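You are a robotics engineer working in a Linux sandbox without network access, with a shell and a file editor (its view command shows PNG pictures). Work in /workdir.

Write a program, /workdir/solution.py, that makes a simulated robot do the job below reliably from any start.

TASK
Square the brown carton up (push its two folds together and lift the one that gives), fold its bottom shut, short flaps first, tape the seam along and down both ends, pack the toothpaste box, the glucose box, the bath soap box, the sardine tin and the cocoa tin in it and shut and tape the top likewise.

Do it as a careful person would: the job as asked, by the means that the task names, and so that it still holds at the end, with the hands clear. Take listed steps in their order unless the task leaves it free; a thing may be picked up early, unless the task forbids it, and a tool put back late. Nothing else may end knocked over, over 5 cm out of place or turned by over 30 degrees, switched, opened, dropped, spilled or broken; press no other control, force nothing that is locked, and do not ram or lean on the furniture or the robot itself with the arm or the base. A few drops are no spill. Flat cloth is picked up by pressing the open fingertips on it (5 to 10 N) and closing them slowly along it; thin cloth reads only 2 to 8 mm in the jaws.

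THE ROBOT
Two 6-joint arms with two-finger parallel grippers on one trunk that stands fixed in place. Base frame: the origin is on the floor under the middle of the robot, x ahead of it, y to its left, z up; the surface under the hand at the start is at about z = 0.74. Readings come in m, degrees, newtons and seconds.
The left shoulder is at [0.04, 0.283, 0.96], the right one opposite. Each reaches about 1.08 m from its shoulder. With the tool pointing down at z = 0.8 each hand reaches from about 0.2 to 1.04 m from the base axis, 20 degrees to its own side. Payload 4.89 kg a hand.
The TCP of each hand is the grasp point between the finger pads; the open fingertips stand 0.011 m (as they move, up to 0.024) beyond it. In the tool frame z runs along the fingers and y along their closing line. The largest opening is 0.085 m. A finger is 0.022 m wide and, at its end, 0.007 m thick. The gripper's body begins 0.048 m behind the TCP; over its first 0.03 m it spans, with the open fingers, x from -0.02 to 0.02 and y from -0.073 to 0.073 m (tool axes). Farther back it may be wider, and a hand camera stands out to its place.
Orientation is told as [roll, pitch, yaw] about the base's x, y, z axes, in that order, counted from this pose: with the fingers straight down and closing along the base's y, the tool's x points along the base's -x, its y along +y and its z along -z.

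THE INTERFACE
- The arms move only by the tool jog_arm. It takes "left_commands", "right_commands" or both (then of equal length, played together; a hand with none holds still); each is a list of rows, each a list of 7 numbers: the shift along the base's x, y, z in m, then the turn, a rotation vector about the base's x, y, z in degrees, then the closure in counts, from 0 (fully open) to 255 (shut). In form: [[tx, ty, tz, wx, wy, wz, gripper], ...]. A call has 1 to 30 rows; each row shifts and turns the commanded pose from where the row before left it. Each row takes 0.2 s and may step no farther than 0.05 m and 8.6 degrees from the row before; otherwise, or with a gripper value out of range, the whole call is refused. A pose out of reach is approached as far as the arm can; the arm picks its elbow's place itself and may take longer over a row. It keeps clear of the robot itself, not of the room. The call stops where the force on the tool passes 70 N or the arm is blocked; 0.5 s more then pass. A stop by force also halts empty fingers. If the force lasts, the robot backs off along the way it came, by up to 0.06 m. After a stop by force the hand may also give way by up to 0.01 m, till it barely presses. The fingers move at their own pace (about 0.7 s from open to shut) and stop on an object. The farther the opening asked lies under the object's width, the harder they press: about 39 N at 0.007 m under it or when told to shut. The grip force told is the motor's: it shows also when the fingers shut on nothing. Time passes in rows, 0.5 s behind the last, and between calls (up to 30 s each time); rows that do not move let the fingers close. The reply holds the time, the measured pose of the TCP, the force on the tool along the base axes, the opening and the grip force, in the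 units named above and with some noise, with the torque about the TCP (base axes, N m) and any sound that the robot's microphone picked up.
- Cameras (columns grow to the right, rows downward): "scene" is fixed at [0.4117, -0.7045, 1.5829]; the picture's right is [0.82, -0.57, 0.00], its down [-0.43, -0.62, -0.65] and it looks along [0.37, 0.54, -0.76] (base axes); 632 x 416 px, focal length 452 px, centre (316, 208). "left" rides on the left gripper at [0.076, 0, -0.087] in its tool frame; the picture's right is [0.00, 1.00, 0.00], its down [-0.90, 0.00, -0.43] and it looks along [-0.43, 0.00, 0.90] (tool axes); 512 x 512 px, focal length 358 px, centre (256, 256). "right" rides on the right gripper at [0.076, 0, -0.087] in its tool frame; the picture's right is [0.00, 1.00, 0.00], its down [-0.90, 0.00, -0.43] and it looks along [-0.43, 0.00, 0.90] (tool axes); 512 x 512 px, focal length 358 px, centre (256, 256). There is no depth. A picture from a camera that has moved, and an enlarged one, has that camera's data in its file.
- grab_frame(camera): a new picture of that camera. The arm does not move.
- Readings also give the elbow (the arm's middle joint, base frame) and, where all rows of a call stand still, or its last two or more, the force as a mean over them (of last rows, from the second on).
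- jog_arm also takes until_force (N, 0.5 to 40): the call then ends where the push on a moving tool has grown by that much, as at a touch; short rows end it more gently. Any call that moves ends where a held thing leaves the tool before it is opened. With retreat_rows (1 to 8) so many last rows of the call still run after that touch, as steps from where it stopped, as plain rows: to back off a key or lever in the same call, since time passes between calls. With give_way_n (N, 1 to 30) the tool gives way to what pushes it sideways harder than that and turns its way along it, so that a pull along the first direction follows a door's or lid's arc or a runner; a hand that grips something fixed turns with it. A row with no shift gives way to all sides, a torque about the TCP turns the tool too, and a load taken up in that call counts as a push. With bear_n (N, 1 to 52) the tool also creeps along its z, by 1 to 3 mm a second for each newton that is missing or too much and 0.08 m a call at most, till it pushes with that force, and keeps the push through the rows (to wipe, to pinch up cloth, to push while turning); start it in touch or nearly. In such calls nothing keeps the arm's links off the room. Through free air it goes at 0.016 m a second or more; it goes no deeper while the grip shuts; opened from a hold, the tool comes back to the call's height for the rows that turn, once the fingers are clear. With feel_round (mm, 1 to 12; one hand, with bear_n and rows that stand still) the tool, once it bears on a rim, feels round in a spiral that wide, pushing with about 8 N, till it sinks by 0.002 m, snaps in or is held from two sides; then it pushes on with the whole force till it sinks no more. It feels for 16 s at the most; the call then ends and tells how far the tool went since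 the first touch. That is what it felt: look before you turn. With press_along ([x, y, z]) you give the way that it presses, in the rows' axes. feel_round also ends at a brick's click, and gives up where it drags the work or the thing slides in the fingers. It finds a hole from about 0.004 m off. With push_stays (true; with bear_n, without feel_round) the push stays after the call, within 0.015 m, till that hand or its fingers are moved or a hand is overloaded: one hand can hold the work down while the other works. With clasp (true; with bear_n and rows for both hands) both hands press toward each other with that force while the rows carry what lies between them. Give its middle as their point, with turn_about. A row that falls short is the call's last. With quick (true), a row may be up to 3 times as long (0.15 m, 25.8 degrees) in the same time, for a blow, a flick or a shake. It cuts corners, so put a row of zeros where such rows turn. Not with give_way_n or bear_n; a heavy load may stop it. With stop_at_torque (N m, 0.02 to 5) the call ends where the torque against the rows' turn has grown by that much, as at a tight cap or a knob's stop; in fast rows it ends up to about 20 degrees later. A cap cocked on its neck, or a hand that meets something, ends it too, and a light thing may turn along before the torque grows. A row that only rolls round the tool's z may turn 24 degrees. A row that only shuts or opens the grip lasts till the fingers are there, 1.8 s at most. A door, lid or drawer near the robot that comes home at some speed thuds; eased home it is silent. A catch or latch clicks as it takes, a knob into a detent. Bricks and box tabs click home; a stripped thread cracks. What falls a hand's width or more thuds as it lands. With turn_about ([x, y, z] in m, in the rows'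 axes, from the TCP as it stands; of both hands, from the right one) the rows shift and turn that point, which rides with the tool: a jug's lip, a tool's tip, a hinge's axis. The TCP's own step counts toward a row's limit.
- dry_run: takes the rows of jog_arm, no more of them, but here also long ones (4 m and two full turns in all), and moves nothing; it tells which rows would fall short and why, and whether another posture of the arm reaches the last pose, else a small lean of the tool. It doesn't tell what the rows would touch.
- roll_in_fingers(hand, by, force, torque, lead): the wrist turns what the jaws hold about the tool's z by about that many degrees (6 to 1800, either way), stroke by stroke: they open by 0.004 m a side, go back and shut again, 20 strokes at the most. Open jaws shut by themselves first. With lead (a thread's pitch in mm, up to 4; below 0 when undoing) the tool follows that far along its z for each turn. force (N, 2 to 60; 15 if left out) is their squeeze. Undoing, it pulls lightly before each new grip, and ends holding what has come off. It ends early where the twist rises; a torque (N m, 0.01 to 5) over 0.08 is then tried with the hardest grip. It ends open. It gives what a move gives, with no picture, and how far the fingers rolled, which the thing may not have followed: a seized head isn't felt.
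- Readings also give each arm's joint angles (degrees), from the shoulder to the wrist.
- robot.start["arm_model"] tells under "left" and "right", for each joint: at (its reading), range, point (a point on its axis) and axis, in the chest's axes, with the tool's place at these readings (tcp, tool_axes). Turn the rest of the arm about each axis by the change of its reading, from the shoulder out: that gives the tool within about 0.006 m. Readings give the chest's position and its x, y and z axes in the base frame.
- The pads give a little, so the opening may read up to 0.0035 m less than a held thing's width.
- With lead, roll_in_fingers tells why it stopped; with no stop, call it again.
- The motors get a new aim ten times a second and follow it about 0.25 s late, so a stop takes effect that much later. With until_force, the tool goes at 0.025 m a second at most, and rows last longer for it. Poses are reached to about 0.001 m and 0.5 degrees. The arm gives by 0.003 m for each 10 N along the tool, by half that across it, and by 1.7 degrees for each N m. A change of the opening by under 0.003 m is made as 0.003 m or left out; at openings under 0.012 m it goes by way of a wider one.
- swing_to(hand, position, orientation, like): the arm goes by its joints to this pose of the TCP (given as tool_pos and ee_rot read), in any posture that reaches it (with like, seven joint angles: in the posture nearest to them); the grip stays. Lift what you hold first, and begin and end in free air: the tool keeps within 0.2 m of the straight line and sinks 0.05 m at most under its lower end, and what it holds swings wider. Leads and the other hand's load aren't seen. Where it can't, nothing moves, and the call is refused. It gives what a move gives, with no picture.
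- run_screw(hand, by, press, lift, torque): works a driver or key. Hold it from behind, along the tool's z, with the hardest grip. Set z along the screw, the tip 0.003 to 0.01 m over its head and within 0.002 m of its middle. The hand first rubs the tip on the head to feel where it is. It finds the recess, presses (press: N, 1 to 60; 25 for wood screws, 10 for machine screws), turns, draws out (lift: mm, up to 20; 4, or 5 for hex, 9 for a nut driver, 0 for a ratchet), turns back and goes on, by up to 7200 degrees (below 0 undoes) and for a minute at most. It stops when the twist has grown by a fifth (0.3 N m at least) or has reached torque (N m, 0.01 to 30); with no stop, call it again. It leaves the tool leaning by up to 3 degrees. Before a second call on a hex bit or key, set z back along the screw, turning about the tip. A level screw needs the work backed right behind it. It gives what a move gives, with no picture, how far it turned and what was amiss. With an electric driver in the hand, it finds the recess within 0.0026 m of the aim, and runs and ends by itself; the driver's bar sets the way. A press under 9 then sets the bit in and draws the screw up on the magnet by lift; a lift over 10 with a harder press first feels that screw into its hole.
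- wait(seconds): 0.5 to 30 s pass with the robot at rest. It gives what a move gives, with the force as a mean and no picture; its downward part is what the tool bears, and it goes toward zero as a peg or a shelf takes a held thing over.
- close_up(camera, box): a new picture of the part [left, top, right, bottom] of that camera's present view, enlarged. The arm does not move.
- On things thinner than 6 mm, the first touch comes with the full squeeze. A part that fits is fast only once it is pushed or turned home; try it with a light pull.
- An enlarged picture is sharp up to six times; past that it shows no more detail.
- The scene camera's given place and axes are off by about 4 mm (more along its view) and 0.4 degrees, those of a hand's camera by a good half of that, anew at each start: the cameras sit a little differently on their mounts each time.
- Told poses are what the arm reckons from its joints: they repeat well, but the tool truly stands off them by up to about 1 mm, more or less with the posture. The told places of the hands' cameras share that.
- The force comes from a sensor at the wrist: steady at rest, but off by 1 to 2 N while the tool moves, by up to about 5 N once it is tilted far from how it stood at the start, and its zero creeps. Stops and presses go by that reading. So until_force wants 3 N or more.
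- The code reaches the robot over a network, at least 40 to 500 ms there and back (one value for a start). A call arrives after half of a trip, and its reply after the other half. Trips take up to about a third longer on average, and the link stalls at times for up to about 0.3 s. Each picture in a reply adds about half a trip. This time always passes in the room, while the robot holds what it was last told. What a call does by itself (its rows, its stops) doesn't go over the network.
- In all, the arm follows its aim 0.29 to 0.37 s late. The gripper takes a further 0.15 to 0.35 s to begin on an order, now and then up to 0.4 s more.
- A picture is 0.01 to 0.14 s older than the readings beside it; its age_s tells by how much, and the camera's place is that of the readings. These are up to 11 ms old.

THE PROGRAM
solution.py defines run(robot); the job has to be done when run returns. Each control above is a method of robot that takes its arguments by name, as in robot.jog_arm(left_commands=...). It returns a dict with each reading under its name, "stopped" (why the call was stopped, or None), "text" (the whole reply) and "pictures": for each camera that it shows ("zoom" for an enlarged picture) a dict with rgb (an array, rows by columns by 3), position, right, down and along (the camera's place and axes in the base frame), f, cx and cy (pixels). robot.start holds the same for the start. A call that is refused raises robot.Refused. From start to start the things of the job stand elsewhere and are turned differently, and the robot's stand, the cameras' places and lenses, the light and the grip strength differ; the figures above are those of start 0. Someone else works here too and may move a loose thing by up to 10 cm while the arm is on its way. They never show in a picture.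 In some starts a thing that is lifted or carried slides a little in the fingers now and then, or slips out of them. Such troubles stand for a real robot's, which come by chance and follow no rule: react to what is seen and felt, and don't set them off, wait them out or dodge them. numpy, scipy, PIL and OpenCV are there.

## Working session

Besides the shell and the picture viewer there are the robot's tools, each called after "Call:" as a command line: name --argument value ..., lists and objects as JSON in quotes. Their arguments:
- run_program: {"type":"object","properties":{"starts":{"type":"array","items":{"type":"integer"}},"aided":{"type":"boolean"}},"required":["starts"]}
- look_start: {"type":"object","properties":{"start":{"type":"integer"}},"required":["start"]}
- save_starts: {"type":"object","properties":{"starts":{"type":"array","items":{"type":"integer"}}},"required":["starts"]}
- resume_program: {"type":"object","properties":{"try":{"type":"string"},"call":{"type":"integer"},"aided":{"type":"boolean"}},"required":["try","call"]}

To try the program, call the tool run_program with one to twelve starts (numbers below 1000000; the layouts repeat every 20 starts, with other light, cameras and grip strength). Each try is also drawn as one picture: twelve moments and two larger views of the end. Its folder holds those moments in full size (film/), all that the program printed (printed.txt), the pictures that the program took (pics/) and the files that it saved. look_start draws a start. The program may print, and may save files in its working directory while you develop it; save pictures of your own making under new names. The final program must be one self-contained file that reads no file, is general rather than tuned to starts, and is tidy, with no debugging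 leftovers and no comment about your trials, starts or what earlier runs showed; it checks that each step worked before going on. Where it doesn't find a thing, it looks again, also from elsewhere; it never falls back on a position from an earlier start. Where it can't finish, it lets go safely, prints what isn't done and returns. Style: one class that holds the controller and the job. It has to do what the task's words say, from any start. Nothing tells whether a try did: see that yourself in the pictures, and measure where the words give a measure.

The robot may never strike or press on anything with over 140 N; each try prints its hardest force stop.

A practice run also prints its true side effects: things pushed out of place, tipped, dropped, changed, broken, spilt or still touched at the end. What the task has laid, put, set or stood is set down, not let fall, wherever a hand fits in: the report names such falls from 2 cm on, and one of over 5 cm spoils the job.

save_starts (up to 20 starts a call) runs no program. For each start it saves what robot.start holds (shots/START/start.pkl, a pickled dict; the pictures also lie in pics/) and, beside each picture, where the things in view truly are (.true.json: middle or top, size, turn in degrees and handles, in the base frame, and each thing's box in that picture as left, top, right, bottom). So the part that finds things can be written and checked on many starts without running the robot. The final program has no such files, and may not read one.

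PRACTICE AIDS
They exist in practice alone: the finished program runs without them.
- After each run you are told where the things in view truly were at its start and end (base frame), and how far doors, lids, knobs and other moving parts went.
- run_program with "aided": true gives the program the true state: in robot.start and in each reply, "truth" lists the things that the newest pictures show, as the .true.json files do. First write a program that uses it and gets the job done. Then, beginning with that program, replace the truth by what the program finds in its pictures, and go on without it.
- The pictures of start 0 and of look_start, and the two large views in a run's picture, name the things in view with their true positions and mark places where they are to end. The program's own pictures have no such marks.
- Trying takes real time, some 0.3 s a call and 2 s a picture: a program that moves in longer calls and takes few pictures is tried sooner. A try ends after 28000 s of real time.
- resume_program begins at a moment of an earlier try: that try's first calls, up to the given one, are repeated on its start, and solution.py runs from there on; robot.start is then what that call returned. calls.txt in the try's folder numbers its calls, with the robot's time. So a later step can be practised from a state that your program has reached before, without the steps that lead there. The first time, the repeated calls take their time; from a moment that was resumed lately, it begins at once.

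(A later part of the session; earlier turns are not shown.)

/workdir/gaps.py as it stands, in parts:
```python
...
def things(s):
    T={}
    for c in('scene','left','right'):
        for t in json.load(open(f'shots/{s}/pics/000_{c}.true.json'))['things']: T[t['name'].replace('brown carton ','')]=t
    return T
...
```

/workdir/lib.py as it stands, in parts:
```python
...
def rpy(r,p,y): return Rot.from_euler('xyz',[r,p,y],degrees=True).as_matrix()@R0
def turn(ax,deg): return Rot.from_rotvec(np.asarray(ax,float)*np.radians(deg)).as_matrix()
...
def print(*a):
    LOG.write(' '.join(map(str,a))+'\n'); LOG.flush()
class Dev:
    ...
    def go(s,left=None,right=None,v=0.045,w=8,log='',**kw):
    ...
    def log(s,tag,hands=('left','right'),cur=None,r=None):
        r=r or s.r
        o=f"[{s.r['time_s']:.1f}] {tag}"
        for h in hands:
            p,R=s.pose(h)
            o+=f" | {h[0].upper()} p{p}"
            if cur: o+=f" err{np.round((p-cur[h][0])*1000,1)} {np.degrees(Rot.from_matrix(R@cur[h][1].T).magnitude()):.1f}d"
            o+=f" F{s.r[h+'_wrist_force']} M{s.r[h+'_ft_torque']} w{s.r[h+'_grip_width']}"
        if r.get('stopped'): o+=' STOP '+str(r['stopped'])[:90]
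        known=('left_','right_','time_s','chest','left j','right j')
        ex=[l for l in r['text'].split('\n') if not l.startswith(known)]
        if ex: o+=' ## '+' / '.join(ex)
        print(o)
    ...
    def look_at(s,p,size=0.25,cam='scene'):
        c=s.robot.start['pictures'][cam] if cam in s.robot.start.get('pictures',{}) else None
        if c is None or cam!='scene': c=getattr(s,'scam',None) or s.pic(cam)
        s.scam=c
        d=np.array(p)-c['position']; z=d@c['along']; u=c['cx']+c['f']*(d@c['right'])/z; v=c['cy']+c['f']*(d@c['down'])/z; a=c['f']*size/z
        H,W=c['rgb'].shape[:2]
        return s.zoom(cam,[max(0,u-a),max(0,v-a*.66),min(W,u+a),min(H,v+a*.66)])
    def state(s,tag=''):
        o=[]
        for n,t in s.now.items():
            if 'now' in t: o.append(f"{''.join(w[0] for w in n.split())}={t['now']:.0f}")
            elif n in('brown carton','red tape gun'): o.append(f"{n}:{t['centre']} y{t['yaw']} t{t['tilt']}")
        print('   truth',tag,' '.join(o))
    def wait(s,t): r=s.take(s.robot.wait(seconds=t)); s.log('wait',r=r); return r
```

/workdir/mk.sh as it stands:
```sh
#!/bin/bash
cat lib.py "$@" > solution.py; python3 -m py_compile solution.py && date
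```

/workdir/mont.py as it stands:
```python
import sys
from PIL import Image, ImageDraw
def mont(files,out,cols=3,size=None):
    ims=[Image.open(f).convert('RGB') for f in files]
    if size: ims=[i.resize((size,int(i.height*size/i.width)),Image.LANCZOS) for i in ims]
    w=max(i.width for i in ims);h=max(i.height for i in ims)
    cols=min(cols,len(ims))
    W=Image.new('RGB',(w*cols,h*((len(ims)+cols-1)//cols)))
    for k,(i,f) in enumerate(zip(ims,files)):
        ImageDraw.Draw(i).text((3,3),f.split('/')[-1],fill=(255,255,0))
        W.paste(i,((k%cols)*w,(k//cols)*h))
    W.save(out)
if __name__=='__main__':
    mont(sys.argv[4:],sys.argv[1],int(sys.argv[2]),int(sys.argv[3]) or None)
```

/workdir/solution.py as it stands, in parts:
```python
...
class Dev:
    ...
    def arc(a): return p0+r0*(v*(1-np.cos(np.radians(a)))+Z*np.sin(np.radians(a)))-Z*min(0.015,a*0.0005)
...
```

```bash
cd /workdir; D=$(ls -d runs/* | tail -1); ls $D; cut -c1-260 $D/log.txt; python3 mont.py tmp/m.png 3 500 $D/pics/*zoom.png
```

```text
calls.txt
film
film.png
log.txt
pics
printed.txt
solution.py
[3.3] above | L p[ 0.6096 -0.1256  0.8813] err[ 0.1 -0.6 -0.7] 0.1d F[-0.2, 0.5, 0.1] M[-0.08, -0.03, 0.04] w0.0389 | R p[ 0.6092 -0.5762  0.8813] err[-0.3 -1.2 -0.7] 0.1d F[0.9, 0.1, 0.3] M[-0.02, 0.14, -0.01] w0.0379
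[4.8] low | L p[ 0.6098 -0.1251  0.772 ] err[ 0.3 -0.1  0. ] 0.2d F[0.2, 0.6, 0.6] M[-0.11, 0.03, -0.01] w0.0389 | R p[ 0.6092 -0.5756  0.7714] err[-0.3 -0.6 -0.6] 0.1d F[0.0, 0.2, 0.2] M[-0.03, 0.0, -0.01] w0.0379
[6.3] table L | L p[ 0.6103 -0.1251  0.7627] err[ 0.8 -0.1 10.7] 0.2d F[0.2, 0.3, 1.6] M[-0.01, -0.01, 0.01] w0.0389 STOP stopped in row 1 (left hand): the force on the tool changed by as much as was asked; the c ## stopped in row 1 (left hand): the force on t
[7.4] up | L p[ 0.61   -0.1252  0.7637] err[-0.3 -0.1  0. ] 0.2d F[-0.2, 0.1, 0.3] M[0.0, -0.04, 0.02] w0.0389
[8.9] table R | R p[ 0.6095 -0.5756  0.7631] err[ 0.  -0.6 11.1] 0.1d F[-0.4, 0.4, 2.2] M[0.0, 0.01, 0.0] w0.0379 STOP stopped in row 1 (right hand): the force on the tool changed by as much as was asked; the  ## stopped in row 1 (right hand): the force on the
[10.0] up | R p[ 0.6096 -0.5756  0.764 ] err[ 0.1  0.  -0.1] 0.1d F[0.2, 0.3, 0.6] M[-0.03, 0.04, 0.0] w0.0379
[12.1] push | R p[ 0.6088 -0.5559  0.764 ] err[ -0.8 -30.3   0. ] 0.1d F[0.6, -1.0, -0.5] M[-0.05, 0.09, -0.03] w0.0379 STOP stopped in row 7 (right hand): the force on the tool changed by as much as was asked; the  ## stopped in row 7 (right hand): the force 
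   truth  brown carton:[0.61, -0.255, 0.742] y-90.0 t0 lw=2 bw=178 ltf=0 rbf=-0 lbf=0 red tape gun:[0.624, -0.701, 0.769] y10.0 t0 bbf=0 btf=0 ftf=0
[13.6] press | R p[ 0.6094 -0.5546  0.764 ] err[ 0.6 -1.7  0. ] 0.1d F[0.6, -5.3, -0.3] M[-0.08, 0.1, -0.01] w0.0379
[13.6]  | L p[ 0.6105 -0.1229  0.7635] F[-0.2, 4.7, 0.5] M[0.09, 0.01, -0.09] w0.0389
[14.8] wait | L p[ 0.6105 -0.1226  0.7635] F[-0.5, 4.7, 0.2] M[0.07, -0.02, -0.08] w0.0389 | R p[ 0.6092 -0.5543  0.764 ] F[0.5, -5.2, -0.3] M[-0.07, 0.06, 0.02] w0.0379
[16.5] arc 4 | L p[ 0.6105 -0.1224  0.7635] err[ 0.2  2.7 -0.2] 0.1d F[-0.6, 5.4, 0.1] M[0.08, -0.03, -0.07] w0.0389 | R p[ 0.6093 -0.5539  0.7738] err[ 0.5 -1.4 -0.1] 0.2d F[0.5, -5.6, -0.1] M[-0.11, 0.1, 0.01] w0.0379
   truth  brown carton:[0.61, -0.253, 0.745] y-90.0 t1 lw=2 ltf=0 bw=178 lbf=0 rbf=-0 red tape gun:[0.624, -0.701, 0.769] y10.0 t0 bbf=0 ftf=0 fbf=0
[18.2] arc 10 | L p[ 0.6103 -0.1224  0.7635] err[ 0.   2.7 -0.2] 0.2d F[-0.5, 6.5, 0.6] M[0.1, 0.01, -0.07] w0.0389 | R p[ 0.6097 -0.5529  0.7879] err[ 0.9 -2.6 -0.6] 0.3d F[0.5, -6.9, -0.6] M[-0.11, 0.09, 0.01] w0.0379
   truth  brown carton:[0.61, -0.252, 0.749] y-90.0 t3 lw=2 ltf=0 lbf=0 bw=178 rbf=-0 red tape gun:[0.624, -0.701, 0.769] y10.0 t0 ftf=0 fbf=0 bbf=0
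[20.2] arc 20 | L p[ 0.6107 -0.12    0.7637] err[0.4 5.1 0. ] 0.5d F[-0.8, 12.4, 0.9] M[0.19, -0.02, -0.08] w0.0389 | R p[ 0.6097 -0.5474  0.8134] err[ 0.9 -4.8  1.3] 0.7d F[0.5, -13.5, 0.8] M[-0.24, 0.21, 0.07] w0.0379
   truth  brown carton:[0.611, -0.25, 0.756] y-90.0 t7 lw=2 ltf=0 lbf=0 bw=178 rbf=-0 red tape gun:[0.624, -0.701, 0.769] y10.0 t0 ftf=0 fbf=0 bbf=0
[21.9] arc 40 | L p[ 0.6117 -0.1116  0.7634] err[ 1.4 13.5 -0.3] 1.7d F[-1.0, 37.4, 4.4] M[0.59, -0.09, -0.23] w0.0389 | R p[ 0.6105 -0.5286  0.8642] err[  1.7 -15.5   5.9] 2.2d F[0.5, -44.2, 10.7] M[-0.65, 0.29, 0.13] w0.0379
   truth  brown carton:[0.612, -0.238, 0.771] y-90.0 t14 lw=2 rw=2 ltf=0 lbf=0 rbf=-0 bw=178 ftf=0 fbf=0 bbf=0
[23.9] arc 65 | L p[ 0.6101 -0.1146  0.769 ] err[-0.2  1.2 -0.1] 0.2d F[-0.9, 1.3, -1.9] M[-0.01, -0.11, 0.0] w0.0389 | R p[ 0.6091 -0.4543  0.903 ] err[ 0.3  0.4 -0.1] 0.1d F[0.9, -1.0, 0.2] M[-0.08, 0.12, -0.04] w0.0379
   truth  brown carton:[0.61, -0.254, 0.749] y-90.0 t3 lw=70 rw=70 ltf=-0 lbf=-0 rbf=-0 bw=110 bbf=0 btf=0 ftf=0
[25.6] arc 90 | L p[ 0.6097 -0.1129  0.7695] err[-0.6  1.2 -0.3] 0.3d F[-0.5, 1.4, -2.3] M[-0.02, -0.05, 0.07] w0.0389 | R p[ 0.6095 -0.3831  0.9192] err[ 0.7 -0.2  0.2] 0.1d F[-0.1, -1.5, 0.2] M[-0.02, 0.03, 0.03] w0.0379
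   truth  brown carton:[0.61, -0.253, 0.751] y-90.0 t3 lw=95 rw=95 ltf=-0 lbf=-0 rbf=-0 rtf=-0 bw=85 bbf=0 btf=0
[27.0] back | R p[ 0.6086 -0.4129  0.9191] err[-0.2 -0.   0.1] 0.2d F[0.5, -0.8, 0.1] M[0.0, 0.09, -0.04] w0.0379
   truth  brown carton:[0.609, -0.254, 0.752] y-90.0 t2 lw=84 rw=84 ltf=-0 lbf=-0 rbf=-0 rtf=-0 bw=96 bbf=0 btf=0
[28.1] back | R p[ 0.6093 -0.4431  0.919 ] err[ 0.5 -0.2  0. ] 0.2d F[0.6, -0.4, -0.6] M[-0.03, 0.13, 0.02] w0.0379
   truth  brown carton:[0.61, -0.254, 0.755] y-90.0 t0 lw=72 rw=72 ltf=-0 lbf=-0 rbf=-0 rtf=-0 bw=108 bbf=0 btf=0
[29.2] back | R p[ 0.6098 -0.4727  0.9189] err[ 1.   0.2 -0.1] 0.2d F[0.6, 0.3, 0.2] M[-0.05, 0.12, -0.01] w0.0379
   truth  brown carton:[0.61, -0.257, 0.742] y-90.0 t0 lw=33 bw=147 lbf=-0 rw=33 ltf=-0 btf=0 bbf=0 rtf=-0 rbf=-0
[33.0] wait | L p[ 0.6097 -0.1132  0.7698] F[-0.6, -0.3, -0.9] M[-0.05, -0.06, 0.04] w0.0389 | R p[ 0.6097 -0.4728  0.9187] F[0.5, 0.3, 0.3] M[-0.05, 0.11, -0.01] w0.0379
   truth  brown carton:[0.61, -0.257, 0.742] y-90.0 t0 lw=28 bw=152 lbf=-0 ltf=-0 rw=28 btf=0 bbf=0 rtf=-0 rbf=-0
```

View /workdir/tmp/m.png

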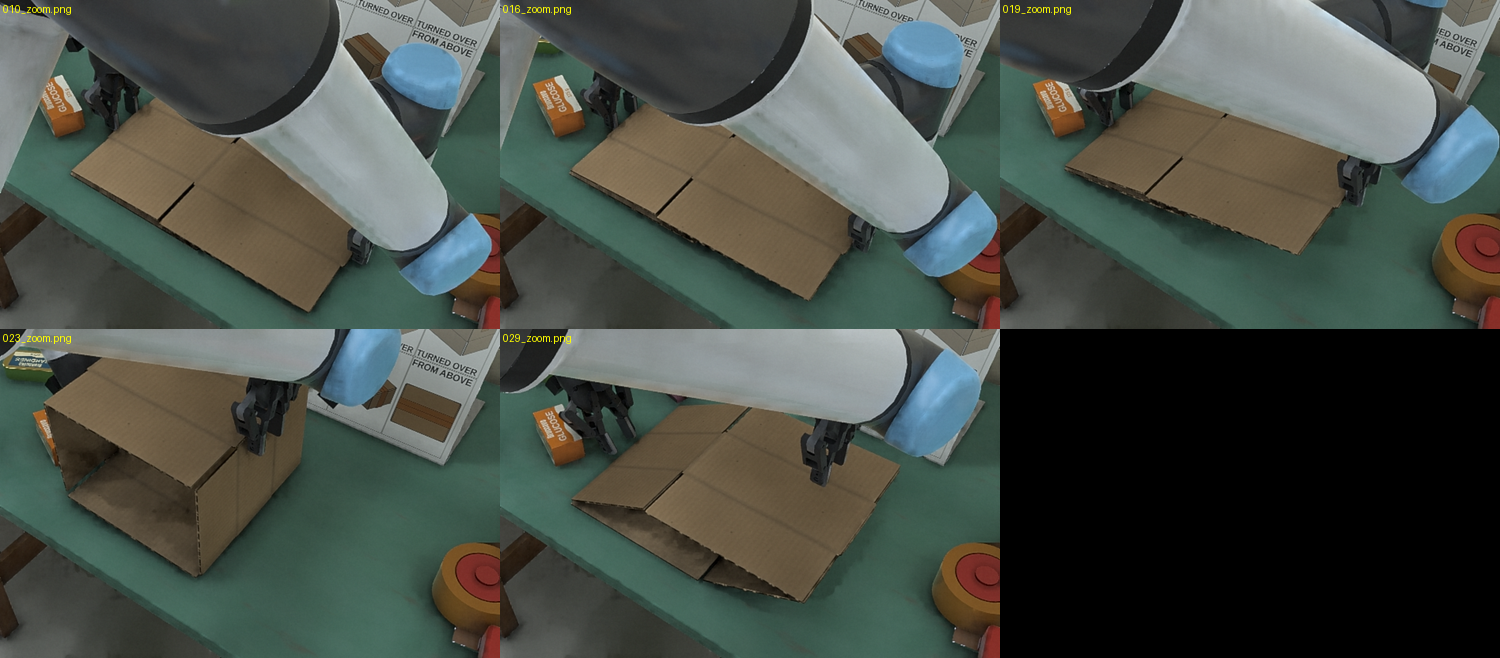

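```bash
cd /workdir
python3 - <<'EOF'
s=open('/workdir/lib.py').read()
s=s.replace("""ex=[l for l in r['text'].split('\\n') if not l.startswith(known)]""","""ex=[l for l in r['text'].split('\\n') if not l.startswith(known+('stopped',))]""")
s=s.replace("""o+=f" | {h[0].upper()} p{p}\"""","""o+=f" |{h[0].upper()} {p}\"""")
s=s.replace("""o+=f" F{s.r[h+'_wrist_force']} M{s.r[h+'_ft_torque']} w{s.r[h+'_grip_width']}\"""","""o+=f" F{s.r[h+'_wrist_force']}".replace(', ',',')+(f" M{s.r[h+'_ft_torque']} w{s.r[h+'_grip_width']}".replace(', ',',') if s.more else '')""")
s=s.replace("class Dev:","class Dev:\n    more=False")
s=s.replace("""o+=f" err{np.round((p-cur[h][0])*1000,1)} {np.degrees(Rot.from_matrix(R@cur[h][1].T).magnitude()):.1f}d\"""","""o+=f" e{np.round((p-cur[h][0])*1000).astype(int)} {np.degrees(Rot.from_matrix(R@cur[h][1].T).magnitude()):.0f}d\"""")
s=s.replace("[:90]","[:60]").replace("""o.append(f"{n}:{t['centre']} y{t['yaw']} t{t['tilt']}")""","""o.append(f"{n[-3:]}:{t['centre']} y{t['yaw']} t{t['tilt']}")""")
s=s.replace("""    def state(s,tag=''):
        o=[]
        for n,t in s.now.items():
""","""    def state(s,tag='',only=None):
        o=[]
        for n,t in sorted(s.now.items()):
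            if only and not any(k in n for k in only): continue
""")
open('/workdir/lib.py','w').write(s)
EOF
cat > e1.py <<'EOF'
def run(robot):
    s=Dev(robot)
    t=s.T['inside']
    Q=turn(Z,t['yaw']+90); u,v=Q[:,0],Q[:,1]
    c=np.array(t['top'])+0.0445*u; c[2]=0.74
    P=lambda x,y,z: c+x*u+y*v+z*Z
    G=140
    st=lambda: s.state(only=('wall','brown'))
    def tip(p,R): return (p-0.023*R[:,2],R,G)
    RL=Q@rpy(0,0,-90); RR=Q@rpy(0,0,90)
    s.go(left=[tip(P(0,0.138,0.12),RL),tip(P(0,0.138,0.001),RL)],right=[tip(P(0,-0.31,0.12),RR),tip(P(0,-0.31,0.001),RR)],log='low')
    s.go(right=[(s.cmd['right'][0]+0.05*v,RR)],until_force=6,log='push',v=0.005)
    p0=s.cmd['right'][0].copy(); l0=s.cmd['left'][0].copy()
    s.go(right=[(p0+0.006*v,RR),(p0+0.006*v+0.015*Z,RR)],log='press'); st()
    for d in(0.012,0.016,0.020,0.024):
        s.go(right=[(p0+d*v+0.015*Z,RR)],log=f'press {d}'); st()
        if s.T['left wall']['now']>4: break
    cl=np.array([-0.011,0,0.023]); cr=np.array([-0.011,0,0.023-0.007])
    left0=l0+RL@cl; fold0=p0+RR@cr
    def both(a,squeeze=0):
        sh=-0.085*v*np.clip((a-20)/70,0,1)
        lean=np.clip(a-65,0,45); R=turn(u,-lean)@RR
        cr_=cr-np.array([0,0,min(0.010,a*0.0003)])
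        f=fold0+0.17*(v*(1-np.cos(np.radians(a)))+Z*np.sin(np.radians(a)))+sh+squeeze*v-0.007*Z
        tl=np.clip(a-50,0,60)*35/60; L=turn(u,-tl)@RL
        return (left0+sh+Z*0.022*np.sin(np.radians(tl))-L@cl,L),(f-R@cr_,R)
    def sweep(A,sq=None,hands=2):
        W=[both(a,0 if sq is None else q) for a,q in zip(A,A if sq is None else sq)]
        s.go(left=[w[0] for w in W] if hands==2 else None,right=[w[1] for w in W],log=f'arc {A[-1]}'); st()
    sweep([10,14],[d*0.7,d*0.5]); sweep([18,22,26,30],[d*0.3,d*0.15,0,0])
    s.look_at(P(0,-0.1,0.05),0.35)
    sweep([35,40,50,60,70,80,90]); sweep([100,110])
    s.look_at(P(0,-0.1,0.05),0.35)
    p,L=s.cmd['left']
    s.go(left=[(p+0.05*v+0.03*Z,L),(p+0.14*v+0.1*Z,L)],log='left off'); st()
    for top in(125,140,155):
        sweep(list(range(115,top+1,5)),hands=1)
        if top==140: s.look_at(P(0,-0.1,0.05),0.35)
        for a in(110,100,90,80):
            sweep([a],hands=1)
            if s.T['left wall']['now']>a+12: break
        sweep([90,100,110],hands=1) if a<100 else None
    s.wait(3); s.look_at(P(0,-0.1,0.05),0.35); s.state()
EOF
./mk.sh e1.py
```

```text
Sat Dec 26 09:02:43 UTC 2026
```

Call:
run_program --starts '[7]' --aided true

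```text
start 7: the program ran to its end; ended at 51 s after 33 calls; force stops 1, the hardest at 79 N; side effects: school box right is still touched; picture: runs/005_start7/film.png
truly, at the start (base frame, m): brown carton middle [0.61, -0.265, 0.742], turned -90.0 degrees; toothpaste box middle [0.79, 0.049, 0.757], turned -100.0 degrees; brown carton inside top [0.565, -0.265, 0.828], turned -90.0 degrees; glucose box middle [0.561, -0.033, 0.76], turned 63.0 degrees; bath soap box middle [0.789, -0.092, 0.756], turned -105.0 degrees; sardine tin middle [0.673, 0.141, 0.753], turned 118.0 degrees; cocoa tin middle [0.467, 0.069, 0.762], turned 11.0 degrees; brown carton back bottom flap middle [0.516, -0.435, 0.752], turned to 0.0 degrees (shut 90.0, open 0.0); brown carton right bottom flap middle [0.52, -0.47, 0.745], turned to -0.0 degrees (shut 90.0, open 0.0); brown carton back wall middle [0.61, -0.435, 0.752], turned to 178.0 degrees (shut 90.0, open 0.0); brown carton front bottom flap middle [0.516, -0.265, 0.742], turned to 0.0 degrees (shut 90.0, open 0.0); brown carton left bottom flap middle [0.52, -0.23, 0.749], turned to 0.0 degrees (shut 90.0, open 0.0); brown carton back top flap middle [0.704, -0.435, 0.752], turned to 0.0 degrees (shut 90.0, open 0.0); brown carton left wall middle [0.61, -0.23, 0.749], turned to 2.0 degrees (shut 90.0, open 0.0); brown carton left top flap middle [0.7, -0.23, 0.749], turned to 0.0 degrees (shut 90.0, open 0.0); brown carton front top flap middle [0.704, -0.265, 0.742], turned to 0.0 degrees (shut 90.0, open 0.0)
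truly, at the end (base frame, m): brown carton middle [0.616, -0.314, 0.742], turned -90.0 degrees; toothpaste box middle [0.79, 0.049, 0.757], turned -100.0 degrees; glucose box middle [0.561, -0.033, 0.76], turned 63.0 degrees; bath soap box middle [0.789, -0.092, 0.756], turned -105.0 degrees; sardine tin middle [0.673, 0.141, 0.753], turned 118.0 degrees; cocoa tin middle [0.467, 0.069, 0.762], turned 11.0 degrees; brown carton right wall middle [0.616, -0.416, 0.827], turned to 103.6 degrees (shut 90.0, open 0.0); brown carton right bottom flap middle [0.526, -0.416, 0.827], turned to -0.0 degrees (shut 90.0, open 0.0); brown carton left wall middle [0.616, -0.172, 0.826], turned to 103.6 degrees (shut 90.0, open 0.0); brown carton right top flap middle [0.706, -0.416, 0.827], turned to -0.0 degrees (shut 90.0, open 0.0); brown carton back wall middle [0.616, -0.274, 0.911], turned to 76.4 degrees (shut 90.0, open 0.0); brown carton left bottom flap middle [0.526, -0.172, 0.826], turned to -0.0 degrees (shut 90.0, open 0.0); brown carton left top flap middle [0.706, -0.172, 0.826], turned to -0.0 degrees (shut 90.0, open 0.0); brown carton back bottom flap middle [0.522, -0.274, 0.911], turned to 0.0 degrees (shut 90.0, open 0.0); brown carton back top flap middle [0.71, -0.274, 0.911], turned to 0.0 degrees (shut 90.0, open 0.0); brown carton front bottom flap middle [0.522, -0.314, 0.742], turned to 0.2 degrees (shut 90.0, open 0.0)
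truly, parts that move: brown carton back bottom flap turns from 90 (shut) to 0 (open) degrees: 0 at the start, 0 to 0 on the way, 0 at the end; brown carton right bottom flap turns from 90 (shut) to 0 (open) degrees: -0 at the start, -0 to -0 on the way, -0 at the end; brown carton back wall turns from 90 (shut) to 0 (open) degrees: 178 at the start, 45 to 178 on the way, 76.4 at the end; brown carton front bottom flap turns from 90 (shut) to 0 (open) degrees: 0 at the start, 0 to 0.2 on the way, 0.2 at the end; brown carton left bottom flap turns from 90 (shut) to 0 (open) degrees: 0 at the start, 0 to 0 on the way, -0 at the end; brown carton back top flap turns from 90 (shut) to 0 (open) degrees: 0 at the start, 0 to 0 on the way, 0 at the end; brown carton left wall turns from 90 (shut) to 0 (open) degrees: 2 at the start, 2 to 135.1 on the way, 103.6 at the end; brown carton left top flap turns from 90 (shut) to 0 (open) degrees: 0 at the start, 0 to 0 on the way, -0 at the end
```

```bash
cd /workdir; cat > show.sh <<'EOF'
#!/bin/bash
D=$(ls -d runs/* | tail -1); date; echo $D
python3 - $D <<'PY'
import sys,re
t=open(sys.argv[1]+'/log.txt').read()
t=re.sub(r'\n   truth ',' =>',t); t=re.sub(r' +',' ',t).replace('[ ','[').replace(' ]',']')
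print(t)
PY
ls $D/pics/*${1:-zoom}.png >/dev/null 2>&1 && python3 mont.py tmp/m.png ${2:-3} ${3:-500} $(ls $D/pics/*${1:-zoom}.png | grep -v /000_)
EOF
chmod +x show.sh; ./show.sh
```

```text
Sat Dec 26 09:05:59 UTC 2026
runs/005_start7
[3.8] low |L [0.61 -0.1277 0.7635] e[1 -1 -1] 0d F[-0.1,0.4,0.2] |R [0.6094 -0.5756 0.7639] e[0 -1 0] 0d F[0.2,0.0,0.6]
[5.8] push |R [0.6091 -0.5581 0.7637] e[0 -33 0] 0d F[0.5,-1.0,-0.4] STOP stopped in row 6 (right hand): the force on the tool changed
[7.1] press |R [0.6097 -0.5545 0.779] e[1 -2 0] 1d F[0.1,-7.9,-0.6] => bw=178 ton:[0.611, -0.254, 0.746] y-90.0 t2 lw=2
[8.1] press 0.012 |R [0.6098 -0.5513 0.7803] e[1 -5 2] 1d F[0.5,-17.2,0.0] => bw=178 ton:[0.611, -0.251, 0.746] y-90.0 t2 lw=2
[9.2] press 0.016 |R [0.6098 -0.5493 0.7811] e[1 -7 2] 1d F[0.4,-21.7,1.4] => bw=172 ton:[0.611, -0.25, 0.742] y-90.0 t0 lw=8
[10.5] arc 14 |L [0.6104 -0.1215 0.7635] e[1 6 -1] 1d F[-0.5,15.1,1.7] |R [0.609 -0.5491 0.7945] e[0 -4 1] 1d F[0.7,-13.6,0.6] => bw=168 ton:[0.611, -0.252, 0.742] y-90.0 t0 lw=12
[12.2] arc 30 |L [0.6112 -0.1348 0.7632] e[2 4 -1] 0d F[0.3,10.3,0.0] |R [0.6092 -0.5502 0.8338] e[0 -3 1] 0d F[0.8,-8.8,1.8] => bw=154 ton:[0.611, -0.266, 0.742] y-90.0 t0 lw=26
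[15.2] arc 90 |L [0.6101 -0.2026 0.7659] e[1 1 -1] 1d F[-0.3,3.7,-2.0] |R [0.61 -0.4703 0.9211] e[1 -1 0] 0d F[1.7,-3.5,2.3] => bw=86 ton:[0.61, -0.344, 0.747] y-90.0 t2 lw=94
[16.9] arc 110 |L [0.6101 -0.1995 0.7656] e[1 1 -1] 1d F[-0.9,3.1,-2.1] |R [0.6099 -0.408 0.9133] e[1 -1 1] 0d F[2.6,-3.0,4.7] => bw=55 ton:[0.611, -0.373, 0.752] y-90.0 t5 lw=125
[19.1] left off |L [0.6099 -0.0609 0.8656] e[0 0 -1] 0d F[-0.6,0.0,-1.1] => bw=61 ton:[0.611, -0.371, 0.742] y-90.0 t0 lw=119 rw=119
[20.6] arc 125 |R [0.6092 -0.3683 0.8926] e[0 0 1] 0d F[3.2,-0.7,4.7] => bw=48 ton:[0.611, -0.363, 0.742] y-90.0 t0 lw=132 rw=132
[21.6] arc 110 |R [0.6088 -0.4076 0.9129] e[0 0 0] 0d F[2.9,-0.4,3.7] => bw=63 ton:[0.611, -0.363, 0.742] y-90.0 t0 lw=117 rw=117
[22.9] arc 100 |R [0.6092 -0.4383 0.9199] e[0 0 1] 0d F[2.1,0.5,3.1] => bw=72 ton:[0.611, -0.363, 0.742] y-90.0 t0 lw=108 rw=108
[24.1] arc 90 |R [0.6098 -0.4693 0.9216] e[1 0 1] 0d F[1.8,0.2,2.2] => bw=82 ton:[0.611, -0.363, 0.742] y-90.0 t0 lw=98 rw=98
[25.4] arc 80 |R [0.6086 -0.488 0.9174] e[0 1 1] 0d F[1.1,0.7,1.2] => bw=87 ton:[0.611, -0.363, 0.742] y-90.0 t0 lw=93 rw=93
[27.5] arc 110 |R [0.6094 -0.4073 0.9128] e[0 0 0] 0d F[3.0,-0.9,3.9] => bw=68 ton:[0.611, -0.343, 0.742] y-90.0 t0 lw=112 rw=112
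[29.6] arc 140 |R [0.6111 -0.338 0.8753] e[2 -3 13] 1d F[0.1,-14.2,39.3] => bw=45 ton:[0.613, -0.33, 0.742] y-90.0 t0 lw=135 rw=135
[31.3] arc 110 |R [0.6085 -0.4076 0.9123] e[-1 0 0] 0d F[3.2,0.5,4.0] => bw=71 ton:[0.613, -0.33, 0.742] y-90.0 t0 lw=109 rw=109
[32.5] arc 100 |R [0.6093 -0.4377 0.9197] e[0 0 0] 0d F[2.0,0.1,2.6] => bw=82 ton:[0.613, -0.33, 0.742] y-90.0 t0 lw=98 rw=98
[33.8] arc 90 |R [0.6098 -0.4688 0.9214] e[1 1 1] 0d F[1.5,0.3,1.8] => bw=92 ton:[0.613, -0.33, 0.742] y-90.0 t0 lw=88 rw=88
[35.0] arc 80 |R [0.6097 -0.4884 0.9177] e[1 0 1] 0d F[1.4,0.6,1.4] => bw=98 ton:[0.613, -0.33, 0.742] y-90.0 t0 lw=82 rw=82
[37.1] arc 110 |R [0.6095 -0.4074 0.9132] e[0 0 1] 0d F[2.9,-0.3,4.0] => bw=71 ton:[0.613, -0.33, 0.742] y-90.0 t0 lw=109 rw=109
[40.0] arc 155 |R [0.613 -0.3296 0.8682] e[4 -18 44] 1d F[1.4,-2.5,8.3] STOP stopped in row 9 (right hand): the force on the tool passed ## stops so far: 1, the hardest at 79 N => bw=45 ton:[0.616, -0.314, 0.742] y-90.0 t0 lw=135 rw=135
[41.2] arc 110 |R [0.6084 -0.4096 0.914] e[-1 -2 2] 0d F[2.7,0.1,3.8] ## stops so far: 1, the hardest at 79 N => bw=76 ton:[0.616, -0.314, 0.742] y-90.0 t0 lw=104 rw=104
[42.5] arc 100 |R [0.6083 -0.4393 0.9206] e[-1 -1 1] 1d F[1.8,0.1,2.9] ## stops so far: 1, the hardest at 79 N => bw=88 ton:[0.616, -0.314, 0.742] y-90.0 t0 lw=92 rw=92
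[43.8] arc 90 |R [0.6088 -0.4707 0.922] e[0 -1 1] 0d F[1.6,0.5,1.9] ## stops so far: 1, the hardest at 79 N => bw=93 ton:[0.616, -0.314, 0.742] y-90.0 t0 lw=87 rw=87
[45.0] arc 80 |R [0.6087 -0.4902 0.9184] e[0 -2 2] 0d F[0.7,0.7,1.4] ## stops so far: 1, the hardest at 79 N => bw=94 ton:[0.616, -0.314, 0.742] y-90.0 t0 lw=86 rw=86
[47.1] arc 110 |R [0.6085 -0.4089 0.914] e[-1 -1 2] 0d F[2.4,-0.3,4.3] ## stops so far: 1, the hardest at 79 N => bw=76 ton:[0.616, -0.314, 0.742] y-90.0 t0 lw=104 rw=104
[50.8] wait |L [0.611 -0.0569 0.8652] F[-0.6,-0.4,-0.7] |R [0.6085 -0.4093 0.9139] F[2.4,-0.4,3.6] ## stops so far: 1, the hardest at 79 N => bbf=0 btf=0 bw=76 ton:[0.616, -0.314, 0.742] y-90.0 t0 lbf=-0 ltf=-0 lw=104 rbf=-0 rtf=-0 rw=104
```

View /workdir/tmp/m.png

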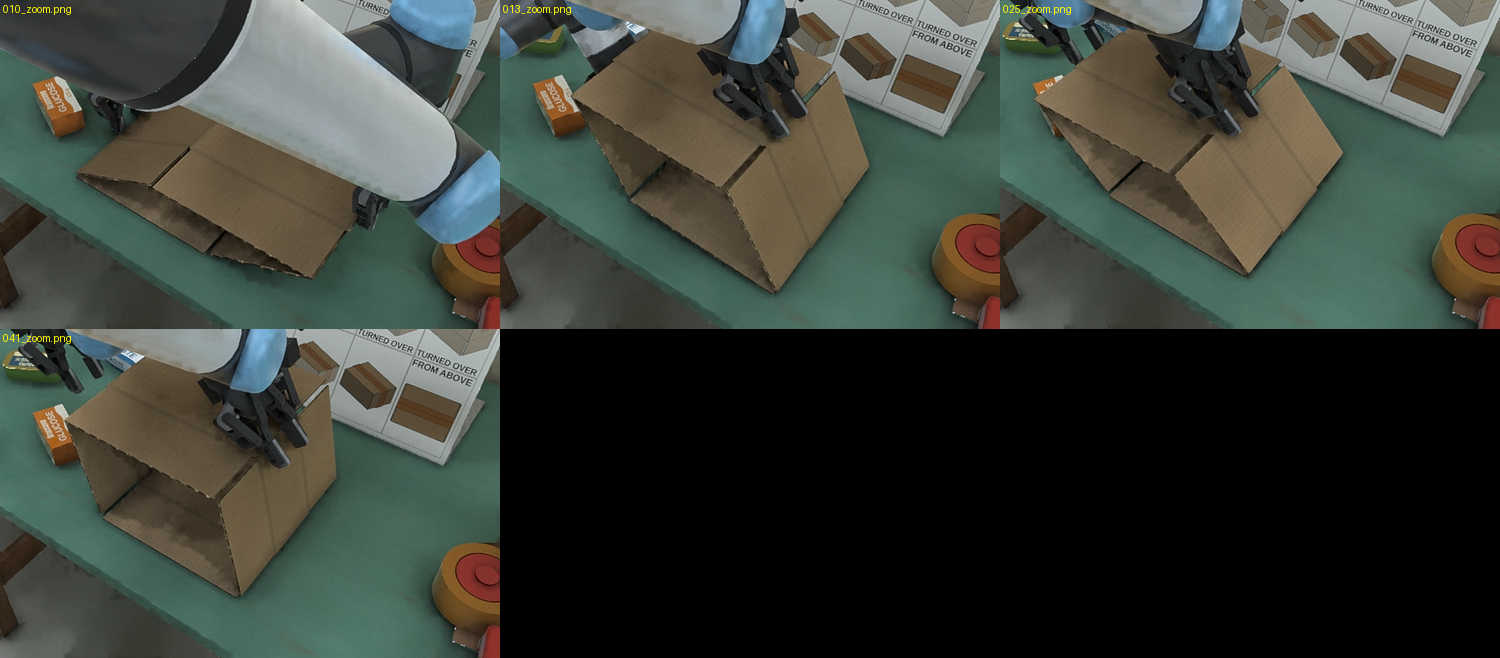

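```bash
cd /workdir
cat > kin.py <<'EOF'
import numpy as np,pickle
from scipy.spatial.transform import Rotation as Rot
np.set_printoptions(precision=3, suppress=True, linewidth=200)
R0=np.diag([-1.,1,-1]); X,Y,Z=np.eye(3)
def rpy(r,p,y): return Rot.from_euler('xyz',[r,p,y],degrees=True).as_matrix()@R0
def turn(ax,deg): return Rot.from_rotvec(np.asarray(ax,float)*np.radians(deg)).as_matrix()
def unit(v): v=np.asarray(v,float); return v/np.linalg.norm(v)
def frame(z,y):
    z=unit(z); y=unit(np.asarray(y,float)-np.dot(y,z)*z); return np.column_stack([np.cross(y,z),y,z])
M=pickle.load(open('/workdir/shots/0/start.pkl','rb'))['arm_model']
J=[0,1,3,4,5,6]
class Arm:
    def __init__(s,h):
        m=M[h]; s.q0=np.array(m['at'])[J]; s.P=np.array(m['point'])[J]+[0,0,.96]; s.A=np.array(m['axis'])[J]; s.A/=np.linalg.norm(s.A,axis=1)[:,None]
        s.t=np.array(m['tcp'])+[0,0,.96]; s.R=Rot.from_matrix(np.array(m['tool_axes']).T).as_matrix(); s.rng=np.array(m['range'])[J]
        s.q=s.q0.copy(); s.p,s.Rc=s.fk(s.q)[:2]
    def fk(s,q):
        R=np.eye(3);t=np.zeros(3);P=[];A=[]
        for i in range(6):
            p=R@s.P[i]+t;a=R@s.A[i];P.append(p);A.append(a)
            T=turn(a,q[i]-s.q0[i]);R=T@R;t=T@(t-p)+p
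        return R@s.t+t,R@s.R,np.array(P),np.array(A)
    def step(s,p,R):
        for _ in range(12):
            t,Rr,P,A=s.fk(s.q)
            e=np.r_[p-t,Rot.from_matrix(R@Rr.T).as_rotvec()]
            Jm=np.vstack([np.cross(A,t-P).T,A.T])
            if np.linalg.norm(e)<1e-4: break
            s.q=np.clip(s.q+np.degrees(np.linalg.solve(Jm.T@Jm+1e-5*np.eye(6),Jm.T@e)),*s.rng.T)
        return np.linalg.norm(e),np.linalg.svd(Jm)[1][-1]
    def to(s,p,R,tag=None):
        p=np.array(p,float);w=Rot.from_matrix(R@s.Rc.T).as_rotvec();n=int(max(1,np.linalg.norm(p-s.p)/.04,np.linalg.norm(w)/.12))
        worst=0;sv=9
        for k in range(1,n+1):
            e,v=s.step(s.p+(p-s.p)*k/n,Rot.from_rotvec(w*k/n).as_matrix()@s.Rc);worst=max(worst,e);sv=min(sv,v)
        s.p,s.Rc=p,R
        if tag is not None:
            P=s.fk(s.q)[2];print(tag,'q',s.q.round(0),f'err {worst:.3f} sv {sv:.2f}','w1',P[3].round(2),'w2',P[4].round(2),'w3',P[5].round(2))
        return worst,sv
EOF
cat > tmp/k1.py <<'EOF'
import sys; sys.path.insert(0,'/workdir')
from kin import *
for cx,cy,yaw in((.6,-.3,0),(.52,-.1,0),(.78,-.3,0),(.7,-.12,-28)):
  print(cx,cy,yaw)
  Q=turn(Z,yaw)
  for h,sg in(('left',1),('right',-1)):
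    a=Arm(h)
    R=turn(X,-sg*60)@rpy(0,0,90*sg)
    p=np.array([cx,cy,.83])+Q@Y*sg*.14
    a.to(p+[0,0,.15],Q@rpy(0,0,90*sg))
    for az in(0,-65,25): a.to(p,Q@turn(Y,az)@R,f'{h} {az}')
EOF
python3 tmp/k1.py
```

```text
0.6 -0.3 0
left 0 q [ 23.  52.  93. 179.  37. 130.] err 0.000 sv 0.16 w1 [0.57 0.2  0.9 ] w2 [0.52 0.08 0.9 ] w3 [ 0.6  -0.04  0.9 ]
left -65 q [ 27.  64.  95. 233.  56. 103.] err 0.000 sv 0.23 w1 [0.53 0.17 0.78] w2 [0.47 0.06 0.78] w3 [ 0.54 -0.04  0.86]
left 25 q [ 21.  53.  88. 154.  28. 134.] err 0.000 sv 0.17 w1 [0.61 0.2  0.92] w2 [0.56 0.08 0.92] w3 [ 0.63 -0.04  0.89]
right 0 q [-36.  34. 104.  92.  46.  34.] err 0.000 sv 0.23 w1 [ 0.47 -0.71  1.02] w2 [ 0.54 -0.61  1.02] w3 [ 0.6  -0.56  0.9 ]
right -65 q [-44.  34. 120. 101.  20. -32.] err 0.000 sv 0.13 w1 [ 0.36 -0.7   0.96] w2 [ 0.45 -0.61  0.96] w3 [ 0.54 -0.56  0.86]
right 25 q [-33.  40.  92.  77.  53.  51.] err 0.000 sv 0.14 w1 [ 0.53 -0.72  1.02] w2 [ 0.6  -0.62  1.02] w3 [ 0.63 -0.56  0.89]
0.52 -0.1 0
left 0 q [  4.  35. 126. 169.  30.  99.] err 0.000 sv 0.13 w1 [0.43 0.38 0.94] w2 [0.42 0.26 0.94] w3 [0.52 0.16 0.9 ]
left -65 q [  6.  59. 126. 254.  35.  94.] err 0.000 sv 0.13 w1 [0.39 0.38 0.79] w2 [0.37 0.25 0.79] w3 [0.46 0.16 0.86]
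left 25 q [  4.  34. 117. 133.  29.  98.] err 0.000 sv 0.13 w1 [0.49 0.38 0.97] w2 [0.48 0.26 0.97] w3 [0.55 0.16 0.89]
right 0 q [-21.  24. 128. 121.  36.  53.] err 0.000 sv 0.16 w1 [ 0.4  -0.54  1.  ] w2 [ 0.44 -0.42  1.  ] w3 [ 0.52 -0.36  0.9 ]
right -65 q [-27.  44. 146. 192.  12.  24.] err 0.000 sv 0.04 w1 [ 0.26 -0.52  0.88] w2 [ 0.32 -0.4   0.88] w3 [ 0.46 -0.36  0.86]
right 25 q [-18.  28. 117.  99.  41.  64.] err 0.000 sv 0.05 w1 [ 0.47 -0.55  1.01] w2 [ 0.51 -0.43  1.01] w3 [ 0.55 -0.36  0.89]
0.78 -0.3 0
left 0 q [-170.  112.  164.  273.  170.  175.] err 3.168 sv 0.00 w1 [0.06 0.43 0.84] w2 [0.08 0.55 0.84] w3 [-0.04  0.47  0.82]
left -65 q [ 170.  -95.  164.  273. -170. -175.] err 2.993 sv 0.01 w1 [0.12 0.44 1.06] w2 [0.09 0.56 1.06] w3 [0.19 0.48 1.01]
left 25 q [-145.  -20.    2.  -66.  134.  -21.] err 3.105 sv 0.01 w1 [0.28 0.27 1.73] w2 [0.36 0.38 1.73] w3 [0.3  0.33 1.61]
right 0 q [-28.  52.  70.  83.  40.  43.] err 0.000 sv 0.17 w1 [ 0.65 -0.73  1.01] w2 [ 0.71 -0.61  1.01] w3 [ 0.78 -0.56  0.9 ]
right -65 q [-32.  49.  96. 124.  13.   0.] err 0.000 sv 0.08 w1 [ 0.52 -0.71  0.92] w2 [ 0.59 -0.6   0.92] w3 [ 0.72 -0.56  0.86]
right 25 q [-26.  60.  52.  61.  47.  57.] err 0.000 sv 0.10 w1 [ 0.72 -0.74  1.02] w2 [ 0.78 -0.62  1.02] w3 [ 0.81 -0.56  0.89]
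0.7 -0.12 -28
left 0 q [ 7. 63. 49. 80. 36. 52.] err 0.000 sv 0.13 w1 [0.8  0.32 1.  ] w2 [0.78 0.2  1.  ] w3 [0.82 0.11 0.9 ]
left -65 q [  4.  62.  79. 156.  13.  37.] err 0.000 sv 0.09 w1 [0.68 0.37 0.86] w2 [0.67 0.25 0.86] w3 [0.77 0.14 0.86]
left 25 q [ 8. 79. 14. 46. 42. 63.] err 0.000 sv 0.04 w1 [0.86 0.3  1.01] w2 [0.84 0.17 1.01] w3 [0.85 0.1  0.89]
right 0 q [-17.  37. 127. 182.  32. 111.] err 0.000 sv 0.14 w1 [ 0.41 -0.52  0.92] w2 [ 0.44 -0.4   0.92] w3 [ 0.58 -0.35  0.9 ]
right -65 q [-14.  59. 126. 258.  43.  99.] err 0.000 sv 0.15 w1 [ 0.38 -0.49  0.79] w2 [ 0.41 -0.37  0.79] w3 [ 0.52 -0.32  0.86]
right 25 q [-18.  35. 121. 147.  27. 109.] err 0.000 sv 0.13 w1 [ 0.45 -0.54  0.95] w2 [ 0.49 -0.42  0.95] w3 [ 0.6  -0.37  0.89]
```

```bash
cd /workdir; python3 - <<'EOF'
s=open('kin.py').read()
s=s.replace("""P=s.fk(s.q)[2];print(tag,'q',s.q.round(0),f'err {worst:.3f} sv {sv:.2f}','w1',P[3].round(2),'w2',P[4].round(2),'w3',P[5].round(2))""",
"""t,Rr,P,A=s.fk(s.q);print(tag,'q',s.q.round(0).astype(int),f'err {worst:.3f} sv {sv:.2f}','w1',P[3].round(2),'w2',P[4].round(2),'w3',(t-.242*Rr[:,2]).round(2))""")
s=s.replace("s.q=np.clip(s.q+np.degrees(np.linalg.solve(Jm.T@Jm+1e-5*np.eye(6),Jm.T@e)),*s.rng.T)","s.q=np.clip(s.q+np.clip(np.degrees(np.linalg.solve(Jm.T@Jm+1e-4*np.eye(6),Jm.T@e)),-8,8),*s.rng.T)")
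open('kin.py','w').write(s)
EOF
cat > tmp/k1.py <<'EOF'
import sys; sys.path.insert(0,'/workdir')
from kin import *
for cx,cy,yaw in((.6,-.3,0),(.52,-.1,0),(.68,-.25,0)):
  print(cx,cy,yaw)
  Q=turn(Z,yaw)
  for h,sg in(('left',1),('right',-1)):
    a=Arm(h)
    R=turn(X,-sg*30)@rpy(0,0,-90*sg)
    p=np.array([cx,cy,.83])+Q@Y*sg*.14
    a.to(p+[0,0,.15],Q@rpy(0,0,-90*sg))
    for az in(-50,40): a.to(p,Q@turn(Y,az)@R,f'{h} {az}')
EOF
python3 tmp/k1.py
cat > tmp/top.py <<'EOF'
import pickle,numpy as np,cv2
def ortho(p,z,x0=.3,x1=1.25,y0=-.95,y1=.6,res=.004):
    xs=np.arange(x1,x0,-res);ys=np.arange(y1,y0,-res)
    G=np.stack([*np.meshgrid(xs,ys,indexing='ij'),np.full((len(xs),len(ys)),z)],-1)-p['position']
    d=G@p['along'];u=p['cx']+p['f']*(G@p['right'])/d;v=p['cy']+p['f']*(G@p['down'])/d
    return cv2.remap(p['rgb'],(u-.5).astype('f4'),(v-.5).astype('f4'),cv2.INTER_LINEAR)
ims=[]
for s in range(20):
    d=pickle.load(open(f'/workdir/shots/{s}/start.pkl','rb'))
    o=ortho(d['pictures']['scene'],.74)
    for c in('left','right'):
        p=dict(d['pictures'][c]);p['rgb']=p['rgb'][:300]
        q=ortho(p,.74);m=q.max(2)>0;o[m]=q[m]
    for x in(.4,.6,.8,1.0): o[int((1.25-x)/.004),::4]=255
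    for y in(-.8,-.6,-.4,-.2,0,.2,.4): o[::4,int((.6-y)/.004)]=255
    cv2.putText(o,str(s),(3,15),0,.6,(255,255,0),2);ims.append(o)
cv2.imwrite('/workdir/tmp/m.png',np.vstack([np.hstack(ims[i:i+4]) for i in range(0,20,4)])[...,::-1])
EOF
python3 tmp/top.py
```

```text
0.6 -0.3 0
left -50 q [ 37  52  99 207  90 -67] err 0.000 sv 0.17 w1 [0.47 0.1  0.88] w2 [ 0.4  -0.01  0.88] w3 [ 0.44 -0.04  0.96]
left 40 q [ 25  57  57  90  47 -64] err 0.000 sv 0.15 w1 [0.71 0.11 1.03] w2 [ 0.65 -0.    1.03] w3 [ 0.73 -0.04  0.99]
right -50 q [ -40   32  139  190   36 -134] err 0.000 sv 0.13 w1 [ 0.29 -0.6   0.93] w2 [ 0.37 -0.5   0.93] w3 [ 0.44 -0.56  0.96]
right 40 q [ -23   41   82   77   76 -108] err 0.000 sv 0.14 w1 [ 0.62 -0.65  1.06] w2 [ 0.67 -0.53  1.06] w3 [ 0.73 -0.56  0.99]
0.52 -0.1 0
left -50 q [ 21  42 133 231  77 -76] err 0.000 sv 0.20 w1 [0.35 0.3  0.88] w2 [0.31 0.18 0.88] w3 [0.36 0.16 0.96]
left 40 q [ 12  37  94  97  53 -79] err 0.000 sv 0.21 w1 [0.6  0.3  1.05] w2 [0.57 0.18 1.05] w3 [0.65 0.16 0.99]
right -50 q [ -15   41  151  234   49 -103] err 0.000 sv 0.13 w1 [ 0.26 -0.46  0.9 ] w2 [ 0.29 -0.34  0.9 ] w3 [ 0.36 -0.36  0.96]
right 40 q [ -7  31 101  90  65 -96] err 0.000 sv 0.13 w1 [ 0.57 -0.48  1.06] w2 [ 0.58 -0.35  1.06] w3 [ 0.65 -0.36  0.99]
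0.68 -0.25 0
left -50 q [ 29  53  96 204  83 -72] err 0.000 sv 0.15 w1 [0.53 0.15 0.88] w2 [0.47 0.04 0.88] w3 [0.52 0.01 0.96]
left 40 q [ 19  64  42  77  49 -70] err 0.000 sv 0.11 w1 [0.77 0.16 1.04] w2 [0.73 0.04 1.04] w3 [0.81 0.01 0.99]
right -50 q [ -28   39  127  198   41 -117] err 0.000 sv 0.18 w1 [ 0.39 -0.58  0.91] w2 [ 0.44 -0.47  0.91] w3 [ 0.52 -0.51  0.96]
right 40 q [ -17   50   66   70   72 -104] err 0.000 sv 0.17 w1 [ 0.71 -0.61  1.06] w2 [ 0.75 -0.49  1.06] w3 [ 0.81 -0.51  0.99]
```

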